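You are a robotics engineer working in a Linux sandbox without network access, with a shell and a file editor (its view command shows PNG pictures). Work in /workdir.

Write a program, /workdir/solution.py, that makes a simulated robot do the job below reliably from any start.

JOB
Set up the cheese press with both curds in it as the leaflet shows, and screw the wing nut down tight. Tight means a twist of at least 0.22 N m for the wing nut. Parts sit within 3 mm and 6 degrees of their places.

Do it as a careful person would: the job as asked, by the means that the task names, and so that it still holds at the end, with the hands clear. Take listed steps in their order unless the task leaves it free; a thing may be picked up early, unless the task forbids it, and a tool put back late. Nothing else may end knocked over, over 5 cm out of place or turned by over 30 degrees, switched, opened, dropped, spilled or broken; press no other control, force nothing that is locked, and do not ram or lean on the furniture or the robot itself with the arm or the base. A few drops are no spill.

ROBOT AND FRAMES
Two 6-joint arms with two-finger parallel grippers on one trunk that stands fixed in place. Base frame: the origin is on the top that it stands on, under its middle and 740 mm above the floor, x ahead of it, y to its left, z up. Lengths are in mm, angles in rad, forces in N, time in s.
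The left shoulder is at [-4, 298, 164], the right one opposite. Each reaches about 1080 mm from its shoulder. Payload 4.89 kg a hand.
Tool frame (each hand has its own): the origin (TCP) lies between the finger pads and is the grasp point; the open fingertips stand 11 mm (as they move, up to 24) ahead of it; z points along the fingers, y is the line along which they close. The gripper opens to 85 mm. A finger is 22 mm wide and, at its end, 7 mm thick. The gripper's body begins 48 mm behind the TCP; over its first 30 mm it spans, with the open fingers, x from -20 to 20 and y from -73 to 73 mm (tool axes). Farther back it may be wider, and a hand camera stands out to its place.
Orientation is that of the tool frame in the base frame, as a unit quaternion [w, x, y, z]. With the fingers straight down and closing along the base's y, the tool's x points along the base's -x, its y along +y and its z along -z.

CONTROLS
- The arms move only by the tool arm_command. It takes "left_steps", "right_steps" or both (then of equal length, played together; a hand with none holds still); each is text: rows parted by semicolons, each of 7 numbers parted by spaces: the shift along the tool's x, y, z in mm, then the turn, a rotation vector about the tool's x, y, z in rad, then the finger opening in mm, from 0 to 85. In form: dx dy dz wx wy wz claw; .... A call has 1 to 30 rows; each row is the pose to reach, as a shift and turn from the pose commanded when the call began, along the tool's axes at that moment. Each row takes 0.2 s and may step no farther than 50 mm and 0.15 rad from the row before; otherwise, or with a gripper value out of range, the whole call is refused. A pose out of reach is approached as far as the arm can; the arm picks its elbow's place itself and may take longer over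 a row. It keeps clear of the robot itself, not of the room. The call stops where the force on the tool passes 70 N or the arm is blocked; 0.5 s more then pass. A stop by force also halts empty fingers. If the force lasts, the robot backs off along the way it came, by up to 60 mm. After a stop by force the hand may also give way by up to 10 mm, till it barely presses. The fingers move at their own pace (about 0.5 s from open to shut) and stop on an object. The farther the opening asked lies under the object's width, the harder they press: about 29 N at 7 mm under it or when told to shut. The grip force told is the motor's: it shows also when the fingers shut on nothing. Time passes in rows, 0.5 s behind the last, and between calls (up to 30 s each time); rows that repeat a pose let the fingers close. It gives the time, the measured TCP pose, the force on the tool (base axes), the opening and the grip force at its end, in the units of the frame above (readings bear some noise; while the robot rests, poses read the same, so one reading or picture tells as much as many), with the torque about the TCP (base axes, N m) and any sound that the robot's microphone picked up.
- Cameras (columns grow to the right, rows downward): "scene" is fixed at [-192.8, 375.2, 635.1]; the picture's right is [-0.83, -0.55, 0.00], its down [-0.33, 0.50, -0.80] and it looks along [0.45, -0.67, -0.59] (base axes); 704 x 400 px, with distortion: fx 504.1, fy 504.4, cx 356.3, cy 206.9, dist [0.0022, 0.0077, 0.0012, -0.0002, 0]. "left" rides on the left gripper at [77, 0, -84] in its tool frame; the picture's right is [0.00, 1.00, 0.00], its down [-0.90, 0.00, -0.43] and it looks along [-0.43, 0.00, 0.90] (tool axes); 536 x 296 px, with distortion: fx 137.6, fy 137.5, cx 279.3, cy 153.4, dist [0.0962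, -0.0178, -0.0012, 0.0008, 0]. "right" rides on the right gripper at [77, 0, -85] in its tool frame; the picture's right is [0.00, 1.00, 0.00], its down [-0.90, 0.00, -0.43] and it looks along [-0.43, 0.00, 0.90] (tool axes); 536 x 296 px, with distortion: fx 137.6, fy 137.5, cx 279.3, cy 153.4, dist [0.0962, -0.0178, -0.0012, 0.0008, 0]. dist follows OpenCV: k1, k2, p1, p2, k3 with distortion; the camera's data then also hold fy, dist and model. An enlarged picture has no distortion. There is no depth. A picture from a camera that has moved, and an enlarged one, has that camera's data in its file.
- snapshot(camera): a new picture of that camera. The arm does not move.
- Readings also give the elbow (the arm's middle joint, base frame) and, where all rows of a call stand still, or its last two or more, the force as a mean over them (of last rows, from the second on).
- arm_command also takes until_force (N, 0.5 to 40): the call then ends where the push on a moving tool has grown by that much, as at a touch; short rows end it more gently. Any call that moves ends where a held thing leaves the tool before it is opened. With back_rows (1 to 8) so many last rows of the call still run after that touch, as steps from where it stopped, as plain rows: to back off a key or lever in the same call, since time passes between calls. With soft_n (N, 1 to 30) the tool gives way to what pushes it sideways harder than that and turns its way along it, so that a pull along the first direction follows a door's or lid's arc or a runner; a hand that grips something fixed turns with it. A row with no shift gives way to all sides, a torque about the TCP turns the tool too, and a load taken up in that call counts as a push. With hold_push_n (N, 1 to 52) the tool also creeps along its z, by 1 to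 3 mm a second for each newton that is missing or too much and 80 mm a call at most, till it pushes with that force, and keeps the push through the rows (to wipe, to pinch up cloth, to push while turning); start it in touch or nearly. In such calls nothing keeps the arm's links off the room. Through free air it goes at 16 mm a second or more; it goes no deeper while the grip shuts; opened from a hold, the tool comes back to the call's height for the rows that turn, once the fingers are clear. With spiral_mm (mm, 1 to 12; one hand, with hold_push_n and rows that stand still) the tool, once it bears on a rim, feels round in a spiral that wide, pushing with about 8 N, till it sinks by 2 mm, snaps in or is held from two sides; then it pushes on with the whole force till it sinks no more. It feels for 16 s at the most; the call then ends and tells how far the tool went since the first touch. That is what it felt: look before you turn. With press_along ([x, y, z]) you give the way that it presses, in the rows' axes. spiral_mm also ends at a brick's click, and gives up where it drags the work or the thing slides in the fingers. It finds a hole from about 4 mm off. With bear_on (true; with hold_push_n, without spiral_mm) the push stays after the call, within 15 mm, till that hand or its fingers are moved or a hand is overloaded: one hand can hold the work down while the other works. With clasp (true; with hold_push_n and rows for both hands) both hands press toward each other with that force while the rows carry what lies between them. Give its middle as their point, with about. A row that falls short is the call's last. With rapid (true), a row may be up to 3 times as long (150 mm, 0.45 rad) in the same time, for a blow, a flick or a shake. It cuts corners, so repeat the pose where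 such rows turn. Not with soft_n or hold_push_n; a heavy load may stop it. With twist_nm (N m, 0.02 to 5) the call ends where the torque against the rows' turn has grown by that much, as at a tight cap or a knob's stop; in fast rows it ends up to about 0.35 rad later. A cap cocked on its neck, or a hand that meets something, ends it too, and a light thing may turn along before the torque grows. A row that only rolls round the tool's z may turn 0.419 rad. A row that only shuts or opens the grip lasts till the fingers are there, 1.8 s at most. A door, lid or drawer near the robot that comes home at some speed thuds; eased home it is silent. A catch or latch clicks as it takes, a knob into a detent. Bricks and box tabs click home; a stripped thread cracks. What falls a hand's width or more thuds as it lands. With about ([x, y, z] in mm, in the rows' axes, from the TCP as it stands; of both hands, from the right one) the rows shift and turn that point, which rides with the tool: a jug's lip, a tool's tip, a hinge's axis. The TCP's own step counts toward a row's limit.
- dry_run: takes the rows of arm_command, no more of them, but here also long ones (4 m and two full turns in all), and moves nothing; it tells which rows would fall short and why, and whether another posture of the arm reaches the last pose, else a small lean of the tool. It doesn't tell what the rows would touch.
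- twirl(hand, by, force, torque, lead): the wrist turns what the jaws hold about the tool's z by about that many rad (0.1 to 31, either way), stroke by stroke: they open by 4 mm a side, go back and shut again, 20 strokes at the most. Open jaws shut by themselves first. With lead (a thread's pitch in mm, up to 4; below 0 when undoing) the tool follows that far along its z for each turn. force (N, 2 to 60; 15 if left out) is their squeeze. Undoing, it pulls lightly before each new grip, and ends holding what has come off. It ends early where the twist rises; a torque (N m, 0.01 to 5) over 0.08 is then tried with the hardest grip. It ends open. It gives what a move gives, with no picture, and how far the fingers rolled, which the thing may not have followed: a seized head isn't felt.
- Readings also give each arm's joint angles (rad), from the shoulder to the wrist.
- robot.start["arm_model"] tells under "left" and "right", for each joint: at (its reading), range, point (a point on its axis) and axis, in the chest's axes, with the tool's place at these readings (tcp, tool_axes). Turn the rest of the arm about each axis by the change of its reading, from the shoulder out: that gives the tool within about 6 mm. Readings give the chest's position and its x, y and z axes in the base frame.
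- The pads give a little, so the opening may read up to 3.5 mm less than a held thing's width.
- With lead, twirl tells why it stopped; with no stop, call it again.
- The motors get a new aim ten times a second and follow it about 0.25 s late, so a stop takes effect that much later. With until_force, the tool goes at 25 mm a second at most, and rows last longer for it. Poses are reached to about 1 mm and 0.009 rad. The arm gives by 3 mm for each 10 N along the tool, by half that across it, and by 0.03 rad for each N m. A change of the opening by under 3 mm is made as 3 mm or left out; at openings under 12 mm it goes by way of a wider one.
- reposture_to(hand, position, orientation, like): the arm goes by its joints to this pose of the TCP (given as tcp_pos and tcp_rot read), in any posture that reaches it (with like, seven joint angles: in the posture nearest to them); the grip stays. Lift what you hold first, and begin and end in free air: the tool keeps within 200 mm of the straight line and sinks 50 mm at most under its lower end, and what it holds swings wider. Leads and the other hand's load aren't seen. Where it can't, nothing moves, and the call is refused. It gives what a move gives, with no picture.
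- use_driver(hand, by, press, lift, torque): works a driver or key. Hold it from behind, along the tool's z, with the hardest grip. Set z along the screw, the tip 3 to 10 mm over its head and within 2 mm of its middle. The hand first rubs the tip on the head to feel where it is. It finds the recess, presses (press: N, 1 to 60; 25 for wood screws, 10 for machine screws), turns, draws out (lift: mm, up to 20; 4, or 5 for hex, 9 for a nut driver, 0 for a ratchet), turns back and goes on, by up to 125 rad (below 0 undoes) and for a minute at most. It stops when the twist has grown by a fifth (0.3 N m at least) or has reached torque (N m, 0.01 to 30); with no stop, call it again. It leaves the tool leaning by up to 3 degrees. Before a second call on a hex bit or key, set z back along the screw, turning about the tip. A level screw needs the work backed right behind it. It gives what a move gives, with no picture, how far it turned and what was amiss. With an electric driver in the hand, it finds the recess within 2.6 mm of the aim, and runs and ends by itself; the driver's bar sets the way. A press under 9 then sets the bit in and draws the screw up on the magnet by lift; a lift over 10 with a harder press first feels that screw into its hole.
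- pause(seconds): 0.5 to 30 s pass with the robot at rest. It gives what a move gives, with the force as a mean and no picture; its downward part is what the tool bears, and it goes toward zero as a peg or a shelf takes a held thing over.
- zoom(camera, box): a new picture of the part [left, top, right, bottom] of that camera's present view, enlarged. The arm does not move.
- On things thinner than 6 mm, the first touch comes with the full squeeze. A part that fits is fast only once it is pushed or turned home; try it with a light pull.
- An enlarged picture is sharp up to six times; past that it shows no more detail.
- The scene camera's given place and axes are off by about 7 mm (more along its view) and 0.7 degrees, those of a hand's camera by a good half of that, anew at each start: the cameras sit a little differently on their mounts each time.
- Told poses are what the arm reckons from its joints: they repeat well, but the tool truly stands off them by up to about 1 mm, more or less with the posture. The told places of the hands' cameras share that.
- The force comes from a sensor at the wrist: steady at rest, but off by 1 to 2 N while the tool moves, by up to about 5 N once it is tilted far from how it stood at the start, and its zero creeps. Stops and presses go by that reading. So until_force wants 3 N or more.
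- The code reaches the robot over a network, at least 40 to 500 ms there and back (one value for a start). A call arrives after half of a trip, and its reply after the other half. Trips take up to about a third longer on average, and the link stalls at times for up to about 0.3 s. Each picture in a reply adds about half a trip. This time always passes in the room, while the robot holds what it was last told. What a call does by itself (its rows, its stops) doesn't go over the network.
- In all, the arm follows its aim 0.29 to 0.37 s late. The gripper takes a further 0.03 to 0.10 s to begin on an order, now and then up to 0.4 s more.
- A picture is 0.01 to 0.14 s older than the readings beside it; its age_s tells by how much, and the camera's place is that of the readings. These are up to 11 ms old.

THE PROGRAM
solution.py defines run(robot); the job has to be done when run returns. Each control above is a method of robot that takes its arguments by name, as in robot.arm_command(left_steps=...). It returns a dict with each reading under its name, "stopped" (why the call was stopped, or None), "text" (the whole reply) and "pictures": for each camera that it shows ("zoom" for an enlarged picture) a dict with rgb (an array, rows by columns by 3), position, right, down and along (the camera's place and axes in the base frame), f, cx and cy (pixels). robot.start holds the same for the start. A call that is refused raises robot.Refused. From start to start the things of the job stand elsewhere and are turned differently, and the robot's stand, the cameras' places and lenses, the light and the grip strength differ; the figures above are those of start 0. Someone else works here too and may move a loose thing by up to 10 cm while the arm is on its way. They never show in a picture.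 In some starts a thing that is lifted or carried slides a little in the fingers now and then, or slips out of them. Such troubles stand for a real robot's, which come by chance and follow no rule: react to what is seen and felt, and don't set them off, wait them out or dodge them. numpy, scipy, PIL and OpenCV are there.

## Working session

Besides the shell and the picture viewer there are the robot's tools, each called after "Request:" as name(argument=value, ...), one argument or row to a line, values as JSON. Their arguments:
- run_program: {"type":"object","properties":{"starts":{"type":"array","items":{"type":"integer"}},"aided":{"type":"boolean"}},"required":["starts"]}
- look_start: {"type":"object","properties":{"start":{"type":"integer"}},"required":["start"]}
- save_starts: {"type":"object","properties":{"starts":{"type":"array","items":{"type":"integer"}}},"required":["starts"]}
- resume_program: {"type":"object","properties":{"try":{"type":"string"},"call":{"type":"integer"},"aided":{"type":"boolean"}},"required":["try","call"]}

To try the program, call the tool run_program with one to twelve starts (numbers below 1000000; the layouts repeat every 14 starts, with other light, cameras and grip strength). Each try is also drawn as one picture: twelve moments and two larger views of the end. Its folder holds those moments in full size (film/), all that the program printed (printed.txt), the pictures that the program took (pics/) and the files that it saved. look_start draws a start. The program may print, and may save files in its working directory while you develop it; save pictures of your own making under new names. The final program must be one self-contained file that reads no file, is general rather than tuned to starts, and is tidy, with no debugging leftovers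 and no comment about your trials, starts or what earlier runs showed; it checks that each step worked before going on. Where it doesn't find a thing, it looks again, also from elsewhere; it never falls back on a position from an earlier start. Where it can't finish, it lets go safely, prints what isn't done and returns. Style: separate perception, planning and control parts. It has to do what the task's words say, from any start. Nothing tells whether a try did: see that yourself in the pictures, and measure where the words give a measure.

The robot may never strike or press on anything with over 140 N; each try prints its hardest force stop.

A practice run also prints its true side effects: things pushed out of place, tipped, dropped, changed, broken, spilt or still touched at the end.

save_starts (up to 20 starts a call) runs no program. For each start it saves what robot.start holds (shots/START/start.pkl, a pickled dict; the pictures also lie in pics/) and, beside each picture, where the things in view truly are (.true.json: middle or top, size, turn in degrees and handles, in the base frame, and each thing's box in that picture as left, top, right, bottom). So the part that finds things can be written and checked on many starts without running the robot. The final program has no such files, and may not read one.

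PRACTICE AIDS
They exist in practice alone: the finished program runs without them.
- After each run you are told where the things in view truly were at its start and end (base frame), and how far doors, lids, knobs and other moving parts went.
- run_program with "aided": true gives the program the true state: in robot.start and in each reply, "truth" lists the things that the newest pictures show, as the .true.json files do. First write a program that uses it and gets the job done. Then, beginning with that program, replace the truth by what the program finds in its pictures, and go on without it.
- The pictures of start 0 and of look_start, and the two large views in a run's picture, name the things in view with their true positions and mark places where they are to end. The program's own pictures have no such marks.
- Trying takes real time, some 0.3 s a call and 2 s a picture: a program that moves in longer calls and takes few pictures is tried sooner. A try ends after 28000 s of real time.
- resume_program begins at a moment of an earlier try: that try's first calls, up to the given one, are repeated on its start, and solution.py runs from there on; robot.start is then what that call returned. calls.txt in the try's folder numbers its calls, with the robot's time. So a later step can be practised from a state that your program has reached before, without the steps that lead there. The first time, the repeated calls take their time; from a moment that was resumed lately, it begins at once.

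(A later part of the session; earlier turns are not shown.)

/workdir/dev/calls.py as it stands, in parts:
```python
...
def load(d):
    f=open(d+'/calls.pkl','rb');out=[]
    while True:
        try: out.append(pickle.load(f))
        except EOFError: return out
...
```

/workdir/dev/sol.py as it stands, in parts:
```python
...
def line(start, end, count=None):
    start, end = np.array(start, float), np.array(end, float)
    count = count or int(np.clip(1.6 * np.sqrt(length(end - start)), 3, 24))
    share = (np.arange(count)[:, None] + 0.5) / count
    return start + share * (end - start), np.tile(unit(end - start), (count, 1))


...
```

```bash
cd /workdir/dev; cat calls.py; cat tr.py; sed -n '/#41[0-9]/,/#52[0-9]/p' ../runs/028_start58/log.txt | cut -c1-220 | grep -v "find\|stock" | head -90
```

```text
import pickle,sys,numpy as np
def load(d):
    f=open(d+'/calls.pkl','rb');out=[]
    while True:
        try: out.append(pickle.load(f))
        except EOFError: return out
if __name__=='__main__':
    C=load(sys.argv[1]);a,b=int(sys.argv[2]),int(sys.argv[3])
    for k,(n,kw,r) in list(enumerate(C))[a:b+1]:
        if 'right_tcp_pos' in r:
            rows=kw.get('right_steps','').split(';')
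            print(k,n[:5],'t%.1f'%r['t'],len(rows),'last',' '.join('%.3g'%float(v) for v in rows[-1].split()),{x:y for x,y in kw.items() if 'steps' not in x} or '',r['right_tcp_pos'],'F',r['right_force'],'T',r['right_wrist_torque'],'w',r['right_grip_width'],r['right_grip_force'],(r['stopped'] or '')[:int(sys.argv[4]) if len(sys.argv)>4 else 18])
"""truth of a named thing over calls: only changes"""
import sys,numpy as np
from calls import load
C=load('../runs/'+sys.argv[1]);name=sys.argv[2];a,b=int(sys.argv[3]),int(sys.argv[4]);last=None
for k,(n,kw,r) in list(enumerate(C))[a:b+1]:
    T=[(t['centre'],t['size'],t['yaw'],t['tilt']) for t in r.get('truth') or [] if t['name']==name]
    if T and T!=last: print(k,n[:4],T);last=T
[#411] stroke 180.00 180.00 0.00 193.90 [ 0.5 -0.1  0.4] 18.10 (90.0, -106.0) (178.0, -52.0)
[#413] refit wing nut 1 [-0.19 -0.07  0.01] -0.03 0.00 0.67
[#416] stroke 180.00 180.00 0.09 193.40 [ 0.4 -0.1  0.1] 16.80 (90.0, -106.0) (177.0, 150.0)
[#418] refit wing nut 1 [-0.03  0.07 -0.04] 22.00 0.00 0.58
[#422] stroke 180.00 50.03 -0.09 192.60 [0.9 0.3 0.4] 16.40 (90.0, -106.0) (177.0, 122.0)
[#423] step 56.90 0.12 1.20 192.60 [-0.1 -0.7  2.9] 16.80 (90.0, -106.0) (177.0, 116.0)
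[#424] step 63.78 0.12 2.40 192.60 [-0.7 -0.6  5.4] 16.80 (90.0, -106.0) (177.0, 110.0)
[#425] step 70.65 0.11 3.49 192.50 [-1.8 -0.9  8.4] 16.80 (90.0, -106.0) (177.0, 103.0)
[#426] step 77.53 0.13 4.14 192.30 [-2.2 -1.  10.4] 16.80 (90.0, -106.0) (177.0, 97.0)
[#427] step 83.97 0.14 4.48 192.00 [-2.1 -1.1 10.8] 16.80 (90.0, -106.0) (177.0, 91.0)
[#428] step 89.99 0.14 4.77 191.60 [-1.9 -1.1  9.5] 16.80 (90.0, -106.0) (177.0, 86.0)
[#429] step 96.01 0.14 5.25 191.60 [-2.3 -1.7 10.1] 16.80 (90.0, -106.0) (177.0, 80.0)
[#430] step 102.02 0.13 5.64 190.90 [-3.3 -1.7 11.9] 17.20 (90.0, -106.0) (177.0, 75.0)
[#431] step 108.04 0.15 5.76 190.80 [-2.8 -1.8 10.4] 17.20 (90.0, -106.0) (177.0, 69.0)
[#432] step 113.62 0.10 6.00 190.70 [-2.3 -1.7 10.4] 17.20 (90.0, -106.0) (177.0, 64.0)
[#433] step 119.21 0.27 6.00 190.70 [ 0.3 -3.2 10.2] 17.20 (90.0, -106.0) (177.0, 59.0)
[#434] step 120.93 0.27 6.00 190.70 [-0.2 -2.9 10. ] 17.20 (90.0, -106.0) (177.0, 57.0)
[#435] step 122.65 0.27 6.00 190.70 [ 0.2 -3.5 10.1] 17.20 (90.0, -106.0) (177.0, 56.0)
[#436] step 124.37 0.31 6.00 190.70 [ 0.5 -3.9 10.4] 17.20 (90.0, -106.0) (177.0, 54.0)
[#437] step 126.09 0.30 6.00 190.70 [ 0.6 -3.3 10.3] 17.20 (90.0, -106.0) (177.0, 53.0)
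[#440] refit wing nut 1 [-0.05  0.11 -0.01] -10.96 0.00 0.30
[#440] trouble
   t=1033 real=2047
   t=1084 real=2118
[#473] refit wing nut 2 [-0.07  0.32  0.66] 30.73 0.00 0.57
[#475] stroke 180.00 0.00 0.02 193.10 [ 2.5 -1.3  0.7] 18.10 (90.0, -106.0) (177.0, 53.0)
[#476] step 2.86 0.06 1.20 193.00 [ 0.7 -1.5  3.1] 18.10 (90.0, -106.0) (177.0, 53.0)
[#477] step 5.73 0.03 2.40 192.80 [ 2.9 -2.5  5.4] 18.10 (90.0, -106.0) (177.0, 53.0)
[#478] step 8.59 0.02 3.45 192.30 [ 2.3 -2.3  7.2] 17.60 (90.0, -106.0) (177.0, 53.0)
[#479] step 11.46 -0.04 4.23 191.60 [ 1.3 -2.3  9.1] 17.60 (90.0, -106.0) (177.0, 53.0)
[#480] step 14.32 -0.03 4.73 191.10 [ 1.  -3.1  7.7] 17.60 (90.0, -106.0) (177.0, 53.0)
[#481] step 17.19 0.01 5.43 190.60 [ 1.3 -2.9  7.2] 17.20 (90.0, -106.0) (177.0, 53.0)
[#482] step 20.05 0.01 6.00 190.60 [ 0.7 -1.4 10.4] 16.80 (90.0, -106.0) (177.0, 54.0)
[#483] step 22.92 0.10 6.00 190.60 [-0.3 -3.5 10.9] 16.80 (90.0, -106.0) (177.0, 53.0)
[#484] step 25.78 0.11 6.00 190.60 [-2.5 -1.9 11. ] 16.40 (90.0, -106.0) (177.0, 51.0)
[#485] step 28.65 0.12 6.00 190.60 [ 0.2 -3.3 10.6] 16.80 (90.0, -106.0) (177.0, 49.0)
[#486] step 31.51 0.14 6.00 190.60 [-2.2 -2.2 10.9] 16.80 (90.0, -106.0) (177.0, 46.0)
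[#487] step 34.38 0.15 6.00 190.60 [-2.6 -1.8 11.1] 16.80 (90.0, -106.0) (177.0, 44.0)
[#488] step 37.24 0.21 6.00 190.60 [ 0.  -3.4 10.2] 16.80 (90.0, -106.0) (177.0, 42.0)
[#489] step 40.11 0.15 6.00 190.60 [ 0.8 -3.4 10.9] 17.20 (90.0, -106.0) (177.0, 41.0)
[#490] step 42.97 0.17 6.00 190.50 [ 0.9 -3.5 10.2] 17.20 (90.0, -106.0) (177.0, 39.0)
[#491] step 45.84 0.16 6.00 190.50 [ 0.7 -3.4 10.7] 17.20 (90.0, -106.0) (177.0, 36.0)
[#492] step 48.70 0.19 6.00 190.50 [ 0.8 -3.9 10.4] 17.20 (90.0, -106.0) (177.0, 33.0)
[#493] step 51.57 0.21 6.00 190.50 [ 0.5 -3.6 10.7] 17.20 (90.0, -106.0) (177.0, 30.0)
[#494] step 54.43 0.17 6.00 190.50 [ 0.6 -3.3 10.1] 17.20 (90.0, -106.0) (177.0, 27.0)
[#495] step 57.30 0.20 6.00 190.50 [ 1.  -3.2 10.4] 17.20 (90.0, -106.0) (177.0, 25.0)
[#496] step 60.16 0.14 6.00 190.50 [ 0.  -3.1 10.8] 17.20 (90.0, -106.0) (177.0, 22.0)
[#497] step 63.03 0.12 6.00 190.50 [ 0.7 -3.9 10.6] 17.20 (90.0, -106.0) (177.0, 19.0)
[#498] step 65.89 0.10 6.00 190.50 [ 0.4 -3.5 10.7] 17.20 (90.0, -106.0) (177.0, 16.0)
[#499] step 68.75 0.13 6.00 190.50 [ 0.5 -3.1 10.8] 17.20 (90.0, -106.0) (177.0, 13.0)
[#500] step 71.62 0.15 6.00 190.50 [-2.1 -1.8 10.6] 17.20 (90.0, -106.0) (177.0, 11.0)
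[#501] step 74.48 0.15 6.00 190.40 [ 0.6 -3.8 10.6] 17.20 (90.0, -106.0) (177.0, 8.0)
[#502] step 77.35 0.13 6.00 190.40 [ 0.2 -3.5 10.5] 17.20 (90.0, -106.0) (177.0, 5.0)
[#503] step 80.21 0.15 6.00 190.40 [-1.4 -1.5 11.1] 17.20 (90.0, -106.0) (177.0, 2.0)
[#504] step 83.08 0.15 6.00 190.40 [ 0.  -3.5 10.8] 17.20 (90.0, -106.0) (177.0, 0.0)
[#505] step 85.94 0.14 6.00 190.40 [ 0.9 -3.   8. ] 17.20 (90.0, -106.0) (177.0, -3.0)
[#506] step 88.81 0.13 6.00 190.40 [-2.3 -2.1 10.6] 17.20 (90.0, -106.0) (177.0, -6.0)
[#507] step 91.67 0.14 6.00 190.40 [ 0.7 -3.4  8.2] 17.20 (90.0, -106.0) (177.0, -8.0)
[#508] step 94.54 0.14 6.00 190.40 [ 1.3 -3.3  7.7] 17.60 (90.0, -106.0) (177.0, -11.0)
[#509] step 97.40 0.12 6.00 190.40 [-1.5 -1.8  8.3] 17.60 (90.0, -106.0) (177.0, -14.0)
[#510] step 100.27 0.16 6.00 190.40 [ 1.4 -3.1  8.4] 17.60 (90.0, -106.0) (177.0, -17.0)
[#511] step 103.13 0.14 6.00 190.30 [-1.5 -1.8  8.8] 17.60 (90.0, -106.0) (177.0, -20.0)
[#512] step 106.00 0.24 6.00 190.30 [0.3 1.4 7.8] 17.60 (90.0, -106.0) (177.0, -22.0)
[#513] step 108.29 0.56 6.00 190.30 [ 1.4 -2.9  8.1] 18.10 (90.0, -106.0) (177.0, -22.0)
[#516] refit wing nut 1 [ 0.18  0.27 -0.07] 0.42 0.00 0.29
[#516] trouble
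   t=1160 real=2514
   t=1210 real=2574
[#549] refit wing nut 2 [ 0.87 -0.4  -0.75] 31.77 0.00 0.62
[#551] stroke 180.00 0.00 -0.01 192.10 [ 0.5 -0.3  0.7] 18.10 (90.0, -106.0) (177.0, -22.0)
[#552] step 2.86 0.06 1.20 192.00 [ 0.  -0.3  3.5] 18.10 (90.0, -106.0) (177.0, -22.0)
[#553] step 5.73 0.03 2.40 191.80 [-0.4 -0.8  5.5] 18.10 (90.0, -106.0) (177.0, -22.0)
[#554] step 8.59 -0.02 3.46 191.40 [-1.4 -0.9  7.4] 17.60 (90.0, -106.0) (177.0, -22.0)
[#555] step 11.46 -0.03 4.25 190.80 [-1.3 -0.8  7.3] 17.60 (90.0, -106.0) (177.0, -22.0)
[#556] step 14.32 0.00 5.04 190.30 [-1.8 -1.2  7.2] 17.20 (90.0, -106.0) (177.0, -22.0)
[#557] step 17.19 -0.02 5.85 190.30 [-0.4 -3.  10.7] 17.20 (90.0, -106.0) (177.0, -22.0)
[#558] step 20.05 0.00 6.00 190.40 [-3.  -1.5 11.2] 16.80 (90.0, -106.0) (177.0, -22.0)
[#559] step 22.92 0.13 6.00 190.30 [ 0.3 -3.  10.5] 16.40 (90.0, -106.0) (177.0, -22.0)
[#560] step 25.78 0.25 6.00 190.40 [-0.2 -2.2 10.7] 16.80 (90.0, -106.0) (177.0, -22.0)
[#561] step 27.79 0.36 6.00 190.30 [-0.1 -2.3 10.3] 17.20 (90.0, -106.0) (177.0, -22.0)
[#564] refit wing nut 1 [0.06 0.09 0.06] 15.82 0.00 0.41
[#569] refit wing nut 2 [-0.15 -0.22 -0.  ] 12.33 0.00 0.62
[#569] tight 0.36 [ 385.92 -188.92  165.02]
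```

```bash
cd /workdir/dev; python3 calls.py ../runs/028_start58 419 440 | cut -c1-200; python3 calls.py ../runs/028_start58 470 515 | cut -c1-200
```

```text
419 arm_c t1002.9 25 last 0.0897 0.0422 0.119 -1e-05 1e-05 -3.08 60  [386.0, -189.1, 192.8] F [0.6, -0.2, 0.3] T [0.04, 0.08, -0.01] w 60.1 0.1 
420 arm_c t1005.1 6 last -0.0131 -0.00529 0.017 -0 -0 -0.441 60  [386.0, -189.1, 192.7] F [0.2, -0.4, 0.7] T [0.06, 0.02, 0.0] w 60.1 0.1 
421 arm_c t1006.8 2 last 0 0 0 0 0 0 10  [386.0, -189.1, 192.7] F [0.3, -0.4, 0.7] T [0.04, 0.04, 0.0] w 18.1 16.0 
422 arm_c t1009.7 25 last 0.0131 -0.0291 0.625 0 -0 3.14 10 {'twist_nm': 0.1} [386.3, -189.2, 192.6] F [0.9, 0.3, 0.4] T [-0.01, 0.11, -0.09] w 16.4 13.6 stopped in row 8 (
423 arm_c t1011.0 2 last -0.189 0.224 1.17 -0.0029 0.00276 0.12 10  [386.3, -189.1, 192.6] F [-0.1, -0.7, 2.9] T [0.07, 0.05, 0.12] w 16.8 14.0 
424 arm_c t1012.3 2 last -0.00169 -0.00089 1.22 0 0 0.12 10  [386.3, -189.1, 192.6] F [-0.7, -0.6, 5.4] T [0.02, 0.05, 0.12] w 16.8 13.6 
425 arm_c t1013.7 2 last -0.00169 -0.00089 1.12 0 0 0.12 10  [386.4, -189.1, 192.5] F [-1.8, -0.9, 8.4] T [0.02, 0.06, 0.11] w 16.8 13.5 
426 arm_c t1015.0 2 last -0.00169 -0.00089 0.669 0 0 0.12 10  [386.4, -189.1, 192.3] F [-2.2, -1.0, 10.4] T [0.01, 0.08, 0.13] w 16.8 14.0 
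427 arm_c t1016.4 2 last -0.00159 -0.00083 0.367 0 0 0.113 10  [386.5, -188.9, 192.0] F [-2.1, -1.1, 10.8] T [0.01, 0.09, 0.14] w 16.8 13.7 
428 arm_c t1017.7 2 last -0.00149 -0.00077 0.306 0 0 0.105 10  [386.5, -188.9, 191.6] F [-1.9, -1.1, 9.5] T [0.06, 0.1, 0.14] w 16.8 14.3 
429 arm_c t1019.0 2 last -0.00149 -0.00077 0.501 -0 -0 0.105 10  [386.5, -188.9, 191.6] F [-2.3, -1.7, 10.1] T [0.07, 0.14, 0.14] w 16.8 14.0 
430 arm_c t1020.4 2 last -0.00149 -0.00077 0.411 -0 -0 0.105 10  [386.4, -188.8, 190.9] F [-3.3, -1.7, 11.9] T [0.08, 0.06, 0.13] w 17.2 14.2 
431 arm_c t1021.7 2 last -0.00149 -0.00077 0.141 -0 -0 0.105 10  [386.4, -188.9, 190.8] F [-2.8, -1.8, 10.4] T [0.06, 0.12, 0.15] w 17.2 14.6 
432 arm_c t1023.1 2 last -0.00138 -0.00071 0.259 -0 -0 0.0975 10  [386.5, -188.9, 190.7] F [-2.3, -1.7, 10.4] T [0.02, 0.04, 0.1] w 17.2 14.5 
433 arm_c t1024.4 2 last -0.00138 -0.00071 0.0194 -0 -0 0.0975 10  [386.5, -188.9, 190.7] F [0.3, -3.2, 10.2] T [0.04, 0.09, 0.27] w 17.2 14.1 
434 arm_c t1025.7 2 last -0.00043 -0.0002 0.00597 -0 -0 0.03 10  [386.4, -188.9, 190.7] F [-0.2, -2.9, 10.0] T [0.0, 0.07, 0.27] w 17.2 14.8 
435 arm_c t1027.1 2 last -0.00043 -0.0002 0.00597 -0 -0 0.03 10  [386.4, -188.9, 190.7] F [0.2, -3.5, 10.1] T [0.07, 0.12, 0.27] w 17.2 14.9 
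436 arm_c t1028.4 2 last -0.00043 -0.0002 0.00597 -0 -0 0.03 10  [386.4, -188.9, 190.7] F [0.5, -3.9, 10.4] T [0.13, 0.14, 0.31] w 17.2 14.6 
437 arm_c t1029.8 2 last -0.00043 -0.0002 0.00597 -0 -0 0.03 10  [386.3, -188.9, 190.7] F [0.6, -3.3, 10.3] T [0.05, 0.18, 0.3] w 17.2 14.3 
438 arm_c t1031.1 2 last 0.00073 0.00031 -6.01 -0 0 -0.05 10  [386.0, -188.8, 190.7] F [2.2, -1.1, 0.3] T [0.03, 0.03, 0.08] w 17.2 14.2 
439 arm_c t1032.8 2 last 0 0 0 -0 0 -0 60  [386.0, -188.6, 192.0] F [0.4, -0.3, 0.2] T [0.03, 0.05, -0.01] w 60.1 0.0 
470 arm_c t1097.6 11 last 191 124 143 0.00025 5e-05 -0.934 60  [419.6, -92.7, 237.3] F [0.1, -0.2, 0.3] T [0.06, 0.0, 0.01] w 60.1 0.1 
472 arm_c t1100.2 6 last 69.9 -75 -0.0369 0.00014 -9e-05 0.00017 60  [386.1, -189.7, 237.3] F [0.1, 0.1, 0.4] T [0.0, 0.01, 0.0] w 60.1 0.1 
474 arm_c t1104.3 13 last -0.0472 0.399 44.3 0.00015 -5e-05 -0.536 60 {'until_force': 4.0} [385.5, -188.9, 193.1] F [0.2, -0.2, 0.4] T [0.03, 0.01, 0.01] w 60.1 0.0 
475 arm_c t1106.2 2 last 0 0 0 -0 -0 0 10  [386.0, -189.2, 193.1] F [2.5, -1.3, 0.7] T [-0.02, 0.01, 0.03] w 18.1 15.1 
476 arm_c t1107.5 2 last 0 -0 1.21 0 -0 0.05 10  [386.5, -189.2, 193.0] F [0.7, -1.5, 3.1] T [0.0, 0.02, 0.07] w 18.1 15.5 
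477 arm_c t1108.8 2 last -0 0 1.21 0 -0 0.05 10  [386.4, -188.9, 192.8] F [2.9, -2.5, 5.4] T [0.01, 0.03, 0.04] w 18.1 14.8 
478 arm_c t1110.1 2 last 0 0 1.06 0 -0 0.05 10  [386.4, -188.8, 192.3] F [2.3, -2.3, 7.2] T [-0.1, -0.04, 0.03] w 17.6 14.5 
479 arm_c t1111.5 2 last -0 -0 0.79 0 -0 0.05 10  [386.6, -188.7, 191.6] F [1.3, -2.3, 9.1] T [-0.07, -0.01, -0.03] w 17.6 14.4 
480 arm_c t1112.8 2 last 0 0 0.505 0 -0 0.05 10  [386.5, -188.8, 191.1] F [1.0, -3.1, 7.7] T [-0.01, -0.01, -0.02] w 17.6 14.0 
481 arm_c t1114.1 2 last 0 -0 0.715 0 -0 0.05 10  [386.5, -188.8, 190.6] F [1.3, -2.9, 7.2] T [-0.02, 0.0, 0.02] w 17.2 13.0 
482 arm_c t1115.5 2 last -0 -0 0.58 0 -0 0.05 10  [386.2, -189.1, 190.6] F [0.7, -1.4, 10.4] T [0.03, 0.08, 0.02] w 16.8 13.1 
483 arm_c t1116.8 2 last 0 0 0.00995 0 -0 0.05 10  [386.2, -189.1, 190.6] F [-0.3, -3.5, 10.9] T [-0.02, 0.0, 0.11] w 16.8 12.8 
484 arm_c t1118.1 2 last 0 -0 0.00995 0 -0 0.05 10  [386.3, -189.1, 190.6] F [-2.5, -1.9, 11.0] T [0.0, 0.12, 0.12] w 16.4 12.8 
485 arm_c t1119.4 2 last -0 0 0.00995 0 -0 0.05 10  [386.2, -189.0, 190.6] F [0.2, -3.3, 10.6] T [-0.06, 0.07, 0.13] w 16.8 12.7 
486 arm_c t1120.8 2 last 0 0 0.00995 0 -0 0.05 10  [386.2, -189.1, 190.6] F [-2.2, -2.2, 10.9] T [0.03, 0.15, 0.15] w 16.8 12.5 
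487 arm_c t1122.1 2 last 0 0 0.00995 0 -0 0.05 10  [386.2, -189.0, 190.6] F [-2.6, -1.8, 11.1] T [-0.02, 0.1, 0.16] w 16.8 12.9 
488 arm_c t1123.4 2 last 0 0 0.00995 0 -0 0.05 10  [386.2, -189.0, 190.6] F [0.0, -3.4, 10.2] T [-0.02, 0.05, 0.22] w 16.8 12.9 
489 arm_c t1124.8 2 last -0 -0 0.00995 0 -0 0.05 10  [386.5, -188.9, 190.6] F [0.8, -3.4, 10.9] T [-0.01, 0.04, 0.16] w 17.2 13.5 
490 arm_c t1126.1 2 last 0 -0 0.00995 0 -0 0.05 10  [386.4, -188.9, 190.5] F [0.9, -3.5, 10.2] T [-0.02, 0.17, 0.18] w 17.2 13.3 
491 arm_c t1127.5 2 last 0 0 0.00995 0 -0 0.05 10  [386.5, -188.9, 190.5] F [0.7, -3.4, 10.7] T [-0.03, 0.12, 0.17] w 17.2 13.6 
492 arm_c t1128.8 2 last -0 -0 0.00995 0 -0 0.05 10  [386.4, -188.9, 190.5] F [0.8, -3.9, 10.4] T [0.02, 0.14, 0.2] w 17.2 13.7 
493 arm_c t1130.1 2 last 0 0 0.00995 0 -0 0.05 10  [386.4, -188.9, 190.5] F [0.5, -3.6, 10.7] T [-0.02, 0.12, 0.22] w 17.2 13.2 
494 arm_c t1131.5 2 last 0 -0 0.00995 0 -0 0.05 10  [386.3, -188.9, 190.5] F [0.6, -3.3, 10.1] T [-0.05, 0.12, 0.18] w 17.2 13.5 
495 arm_c t1132.8 2 last 0 0 0.00995 0 -0 0.05 10  [386.4, -188.9, 190.5] F [1.0, -3.2, 10.4] T [-0.14, 0.09, 0.21] w 17.2 13.2 
496 arm_c t1134.1 2 last 0 0 0.00995 0 -0 0.05 10  [386.3, -188.9, 190.5] F [0.0, -3.1, 10.8] T [-0.08, 0.02, 0.15] w 17.2 13.4 
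497 arm_c t1135.4 2 last 0 0 0.00995 0 -0 0.05 10  [386.3, -188.9, 190.5] F [0.7, -3.9, 10.6] T [0.02, 0.13, 0.13] w 17.2 13.8 
498 arm_c t1136.8 2 last 0 -0 0.00995 0 -0 0.05 10  [386.3, -188.9, 190.5] F [0.4, -3.5, 10.7] T [-0.01, 0.1, 0.11] w 17.2 14.0 
499 arm_c t1138.1 2 last -0 0 0.00995 0 -0 0.05 10  [386.4, -188.9, 190.5] F [0.5, -3.1, 10.8] T [-0.08, 0.08, 0.14] w 17.2 13.3 
500 arm_c t1139.4 2 last 0 -0 0.00995 0 -0 0.05 10  [386.4, -188.9, 190.5] F [-2.1, -1.8, 10.6] T [-0.08, 0.03, 0.16] w 17.2 14.0 
501 arm_c t1140.8 2 last 0 -0 0.00995 0 -0 0.05 10  [386.3, -188.9, 190.4] F [0.6, -3.8, 10.6] T [0.03, 0.11, 0.16] w 17.2 13.5 
502 arm_c t1142.1 2 last 0 0 0.00995 0 -0 0.05 10  [386.3, -188.8, 190.4] F [0.2, -3.5, 10.5] T [-0.02, 0.05, 0.14] w 17.2 13.5 
503 arm_c t1143.5 2 last 0 0 0.00995 0 -0 0.05 10  [386.5, -188.9, 190.4] F [-1.4, -1.5, 11.1] T [-0.12, 0.09, 0.16] w 17.2 13.7 
504 arm_c t1144.8 2 last 0 0 0.00995 0 -0 0.05 10  [386.4, -188.9, 190.4] F [0.0, -3.5, 10.8] T [-0.03, 0.02, 0.16] w 17.2 14.7 
505 arm_c t1146.1 2 last 0 -0 0.00995 0 -0 0.05 10  [386.3, -188.8, 190.4] F [0.9, -3.0, 8.0] T [-0.04, 0.03, 0.15] w 17.2 13.5 
506 arm_c t1147.4 2 last 0 0 0.00995 0 -0 0.05 10  [386.4, -188.8, 190.4] F [-2.3, -2.1, 10.6] T [0.01, 0.11, 0.14] w 17.2 13.8 
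507 arm_c t1148.8 2 last 0 0 0.00995 0 -0 0.05 10  [386.3, -188.8, 190.4] F [0.7, -3.4, 8.2] T [0.01, 0.02, 0.15] w 17.2 14.0 
508 arm_c t1150.1 2 last -0 0 0.00995 0 -0 0.05 10  [386.3, -188.8, 190.4] F [1.3, -3.3, 7.7] T [-0.01, 0.07, 0.15] w 17.6 14.0 
509 arm_c t1151.5 2 last 0 -0 0.00995 0 -0 0.05 10  [386.4, -188.8, 190.4] F [-1.5, -1.8, 8.3] T [0.0, 0.08, 0.13] w 17.6 14.3 
510 arm_c t1152.8 2 last -0 0 0.00995 0 -0 0.05 10  [386.3, -188.8, 190.4] F [1.4, -3.1, 8.4] T [-0.05, 0.11, 0.17] w 17.6 13.8 
511 arm_c t1154.1 2 last 0 -0 0.00995 0 -0 0.05 10  [386.4, -188.8, 190.3] F [-1.5, -1.8, 8.8] T [0.01, -0.01, 0.15] w 17.6 14.0 
512 arm_c t1155.5 2 last -0 0 0.00995 0 -0 0.05 10  [386.4, -188.9, 190.3] F [0.3, 1.4, 7.8] T [-0.03, 0.05, 0.25] w 17.6 14.5 
513 arm_c t1156.8 2 last 0 -0 0.00796 0 -0 0.04 10  [386.4, -188.8, 190.3] F [1.4, -2.9, 8.1] T [-0.13, 0.08, 0.57] w 18.1 15.2 
514 arm_c t1158.3 2 last -0 0 -6.01 -0 0 -0.05 10  [386.0, -188.7, 190.5] F [1.9, -0.5, 0.4] T [0.01, 0.04, 0.12] w 17.6 14.1 
515 arm_c t1160.0 2 last 0 0 0 -0 0 -0 60  [385.8, -189.5, 193.0] F [0.3, -0.4, 0.5] T [0.05, 0.04, 0.0] w 59.6 0.0 
```

```bash
cd /workdir/dev; cat > tq.py <<'E'
"""raw wrist torque against the nut's true angle, near the end of screwing"""
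import sys,numpy as np,cv2
from calls import load
D=sys.argv[1:];W,H=560,300;tiles=[]
for d in D:
    C=load(d);pts=[];last=None;tot=0
    for k,(n,kw,r) in enumerate(C):
        T={t['name']:t for t in r.get('truth') or []}
        if 'wing nut' in T and 'press base' in T and T['wing nut']['centre'][2]>170 and T['wing nut']['centre'][2]<179 and 'right_wrist_torque' in r:
            a=T['wing nut']['yaw']-T['press base']['yaw']
            if last is not None: tot+=(last-a+90)%360-90
            last=a
            if r['right_grip_force']>8: pts.append((tot,r['right_wrist_torque'][2],r['right_force'][2]))
    if not pts: continue
    P=np.array(pts);im=np.full((H,W,3),255,np.uint8);x=lambda a:int(W-20-(P[-1,0]-a)*1.4);y=lambda t:int(H-30-t*420)
    for t in np.arange(0,.61,.1): cv2.line(im,(0,y(t)),(W,y(t)),(220,220,220));cv2.putText(im,'%.1f'%t,(0,y(t)),0,.4,(0,0,0))
    for a in range(0,361,45): cv2.line(im,(x(P[-1,0]-a),0),(x(P[-1,0]-a),H),(220,220,220))
    for a,t,f in P: cv2.circle(im,(x(a),y(t)),2,(0,0,255) if f>6 else (255,0,0),-1)
    cv2.putText(im,d.split('/')[-1],(40,15),0,.5,(0,0,0));tiles.append(im)
while len(tiles)%3: tiles.append(tiles[0]*0)
cv2.imwrite('a.png',np.vstack([np.hstack(tiles[i:i+3]) for i in range(0,len(tiles),3)]))
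E
python3 tq.py ../runs/028_* ../runs/026_*
```

```text
(no output)
```

View /workdir/dev/a.png

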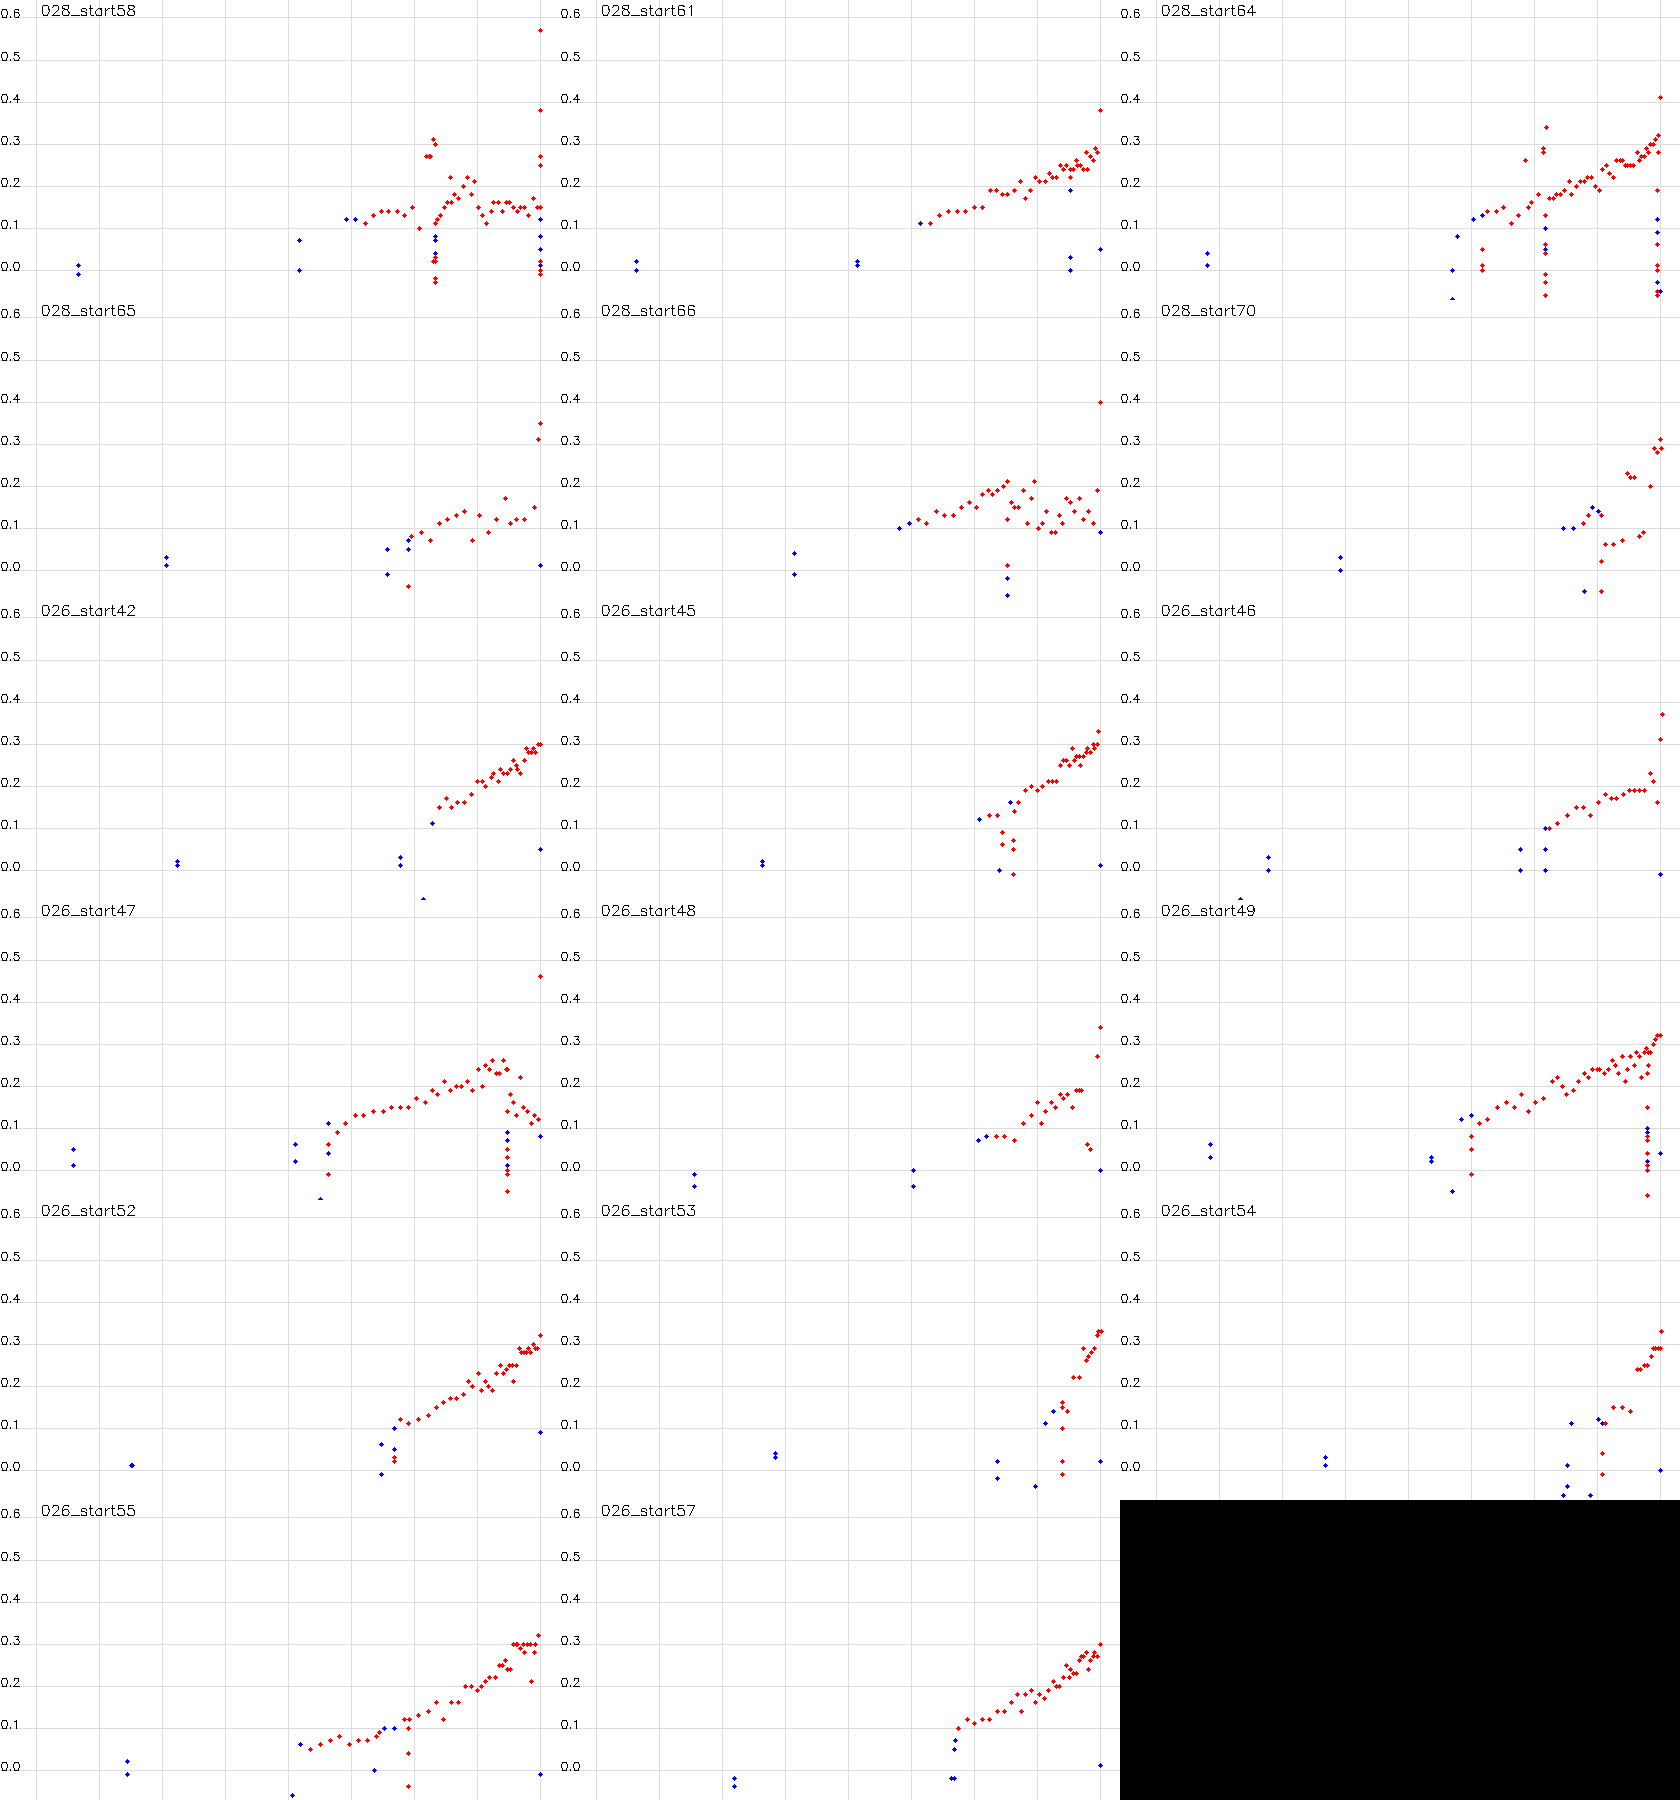

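```bash
cd /workdir/dev; grep -n "mount" ../runs/028_*/log.txt ../runs/026_*/log.txt | cut -c9-200; sed -n '/#388/,/#454/p' ../runs/028_start67/log.txt | cut -c1-200 | grep -v "find\|stock"
```

```text
028_start58/log.txt:20:[#43] mount [0.38 7.87 4.3 ] [-0.17 -1.48  1.52] 0.67 6 [ 386.31 -188.96  179.18] [ 386.51 -189.22   -0.42]
028_start59/log.txt:20:[#43] mount [2.02 2.75 0.52] [-1.76 -4.31 -8.95] 0.64 6 [ 340.06 -195.37  179.74] [ 340.66 -195.47    0.45]
028_start60/log.txt:20:[#43] mount [-0.54  1.27 -9.59] [9.25 4.03 3.4 ] 0.60 6 [ 398.57 -381.06  178.53] [ 398.6  -380.65   -0.98]
028_start61/log.txt:20:[#43] mount [ 1.2  -1.42  1.31] [ 5.93 -5.37 -4.35] 0.71 6 [ 395.4  -179.85  179.35] [ 395.6  -179.65   -0.27]
028_start62/log.txt:20:[#43] mount [-1.26  0.11 -3.3 ] [ 4.07 -2.25 -3.47] 0.70 6 [ 390.6  -192.39  178.76] [ 390.09 -191.5    -0.33]
028_start63/log.txt:20:[#43] mount [ 0.12  0.97 -3.59] [-5.52 -0.6  -1.07] 0.70 6 [ 368.13 -286.26  179.35] [ 368.44 -285.84   -0.19]
028_start64/log.txt:20:[#43] mount [0.96 0.2  3.5 ] [-1.84 -1.24 -4.28] 0.64 6 [ 401.83 -208.44  179.09] [ 402.36 -207.99    0.1 ]
028_start65/log.txt:20:[#43] mount [-0.26 -1.73 -1.4 ] [-0.63 -1.18 -2.26] 0.70 6 [ 366.85 -182.18  179.18] [ 367.06 -181.86   -0.13]
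028_start66/log.txt:20:[#43] mount [ 1.33 -5.38 -4.59] [-7.34 -0.67 -5.54] 0.66 6 [ 411.49 -253.47  178.64] [ 411.88 -253.33   -0.39]
028_start67/log.txt:20:[#43] mount [ 2.22 -2.68 -1.75] [0.36 7.79 0.74] 0.68 6 [ 411.79 -183.51  179.14] [ 412.2  -182.92   -0.3 ]
028_start68/log.txt:20:[#43] mount [0.65 0.94 7.36] [-8.77 -2.83 -2.27] 0.69 6 [ 367.71 -186.89  179.16] [ 368.37 -186.9    -0.01]
028_start70/log.txt:20:[#43] mount [  0.5   -3.72 -11.36] [ 4.3  -3.71  3.64] 0.67 6 [ 389.46 -190.98  179.35] [ 389.44 -190.9     0.09]
026_start42/log.txt:20:[#43] mount [-1.42  1.13 -7.04] [4.75 1.8  4.64] 0.72 6 [ 388.65 -191.19  179.48] [ 389.22 -191.17   -0.11]
026_start45/log.txt:20:[#43] mount [-0.97  2.11 -1.73] [-1.8   4.99  2.32] 0.71 6 [ 339.82 -195.58  178.96] [ 340.17 -194.89   -0.1 ]
026_start46/log.txt:20:[#43] mount [ 4.46 -0.6   8.14] [-3.03 -4.5  -2.17] 0.65 6 [ 399.14 -381.55  179.  ] [ 399.42 -381.48   -0.87]
026_start47/log.txt:20:[#43] mount [ 2.58  1.39 -3.63] [-2.42 -6.65  3.9 ] 0.69 6 [ 395.93 -180.48  179.74] [ 396.01 -181.07    0.15]
026_start48/log.txt:20:[#43] mount [ 1.48  3.55 -1.04] [-0.61  0.59 -1.54] 0.71 6 [ 391.88 -192.46  179.13] [ 391.89 -192.16   -0.34]
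026_start49/log.txt:20:[#43] mount [ 1.85  0.75 -5.44] [1.17 1.67 2.14] 0.72 6 [ 367.74 -286.53  179.24] [ 368.16 -285.46   -0.03]
026_start50/log.txt:20:[#43] mount [3.03 3.79 2.43] [0.08 6.2  1.36] 0.71 6 [ 401.43 -208.23  179.26] [ 401.66 -208.21    0.38]
026_start52/log.txt:36:[#74] mount [2.16 3.76 9.14] [-8.22 -5.09  6.21] 0.71 6 [ 373.04 -230.95  179.65] [ 373.91 -230.87    0.16]
026_start53/log.txt:20:[#43] mount [-1.81 -1.13  2.73] [-0.36 -0.45  0.06] 0.71 6 [ 410.98 -184.26  179.21] [ 411.25 -184.08    0.06]
026_start54/log.txt:20:[#43] mount [-1.    4.28  1.86] [ 3.02 -5.   -0.71] 0.72 6 [ 368.44 -187.28  179.35] [ 368.51 -186.73   -0.08]
026_start55/log.txt:20:[#43] mount [ 0.7  -3.41 -2.26] [-0.34  2.68  2.43] 0.73 6 [ 431.83 -171.93  179.17] [ 431.79 -171.63   -0.17]
026_start57/log.txt:20:[#43] mount [ 0.67 -2.18 -0.12] [  0.59   2.17 -11.15] 0.70 6 [ 391.49 -194.03  179.17] [ 391.81 -194.08   -0.4 ]
[#388] held [ 0.06  0.   -0.14] [ 0.19 -0.22  0.15] 0.68
[#388] load wing nut [ 0.1   0.04 -0.14] [ 0.19 -0.22  0.15] -0.50 0.68 0.67
[#388] aside [ 280. -160.    0.]
[#390] held [-0.14 -0.03  0.22] [ 0.24 -0.09  0.04] 0.67
[#390] load wing nut [-0.1  -0.02  0.22] [ 0.24 -0.09  0.04] -0.50 0.67 0.67
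[#394] grasp wing nut Hold(width=18, opening=36, point=(0, 0, 6), bite=3.3, cost=0.0, heading=0.0) 0.00 0.95 True
[#398] refit wing nut 2 [ 1.41 -0.53 -1.4 ] 0.04 0.00 0.70
[#402] held [-0.3   0.95 -0.22] [-0.08 -0.3  -0.08] 0.66
[#402] load wing nut [-0.26  0.96 -0.2 ] [-0.08 -0.3  -0.08] -0.03 0.66 0.66
[#404] held [ 0.14  0.09 -0.17] [ 0.01 -0.25  0.05] 0.66
[#404] load wing nut [ 0.18  0.09 -0.17] [ 0.01 -0.25  0.05] -0.03 0.66 0.65
[#408] refit rod 2 [-0.11 -0.91 -1.16] 0.00 0.00 0.52
[#410] held [-0.06 -0.07 -0.01] [0.1  0.03 0.  ] 0.62
[#410] load wing nut [-0.07 -0.09 -0.01] [0.1  0.03 0.  ] -0.03 0.62 0.62
[#412] lowered True [0.11 0.63 4.65] [-0.3 -0.3  0.4]
[#413] pushed [0.11 0.63 4.65] [-0.9 -0.3  0.4]
[#415] held [ 0.05  0.03 -0.07] [0.08 0.08 0.  ] 0.60
[#415] load wing nut [ 0.03  0.02 -0.07] [0.08 0.08 0.  ] -0.03 0.60 0.60
[#419] refit rod 2 [-0.15  0.14 -1.17] 0.00 0.00 0.52
[#421] held [-0.03 -0.03  0.03] [ 0.07 -0.    0.12] 0.60
[#421] load wing nut [-0.03 -0.04  0.03] [ 0.07 -0.    0.12] -0.03 0.60 0.60
[#423] lowered True [-0.09  0.54  4.69] [-0.4 -0.1 -0.2]
[#424] pushed [-0.29  0.44  4.39] [-0.5 -0.1  0.1]
[#426] held [-0.02  0.03  0.02] [ 0.11 -0.    0.04] 0.60
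[#426] load wing nut [-0.02  0.01  0.02] [ 0.11 -0.    0.04] -0.03 0.60 0.60
[#430] refit rod 2 [ 0.12  0.11 -1.25] 0.00 0.00 0.53
[#432] held [ 0.03  0.04 -0.04] [ 0.07  0.06 -0.05] 0.60
[#432] load wing nut [ 0.02  0.02 -0.04] [ 0.07  0.06 -0.05] -0.03 0.60 0.60
[#434] lowered True [ 0.   -0.15  4.3 ] [0.1 0.  0.1]
[#435] pushed [-0.2  -0.35  4.  ] [-0.1  0.2  0.3]
[#437] held [-0.02 -0.04 -0.03] [ 0.09 -0.14 -0.04] 0.62
[#437] load wing nut [ 0.01 -0.06 -0.03] [ 0.09 -0.14 -0.04] -0.03 0.62 0.62
[#441] refit rod 2 [-0.16 -0.08 -0.91] 0.00 0.00 0.47
[#443] held [-0.02  0.03  0.02] [ 0.06  0.   -0.08] 0.60
[#443] load wing nut [-0.02  0.02  0.02] [ 0.06  0.   -0.08] -0.03 0.60 0.60
[#445] lowered True [ 0.15 -0.15  4.71] [-0.4  0.1  0. ]
[#446] pushed [ 0.15 -0.15  4.71] [-0.1  0.1 -0.1]
[#448] held [-0.01  0.01 -0.02] [ 0.05 -0.15 -0.04] 0.58
[#448] load wing nut [ 0.02  0.   -0.02] [ 0.05 -0.15 -0.04] -0.03 0.58 0.58
[#448] aside [ 280. -180.    0.]
[#450] held [0.01 0.05 0.  ] [ 0.01 -0.25  0.15] 0.61
[#450] load wing nut [0.06 0.05 0.  ] [ 0.01 -0.25  0.15] -0.03 0.61 0.61
[#454] trouble
```

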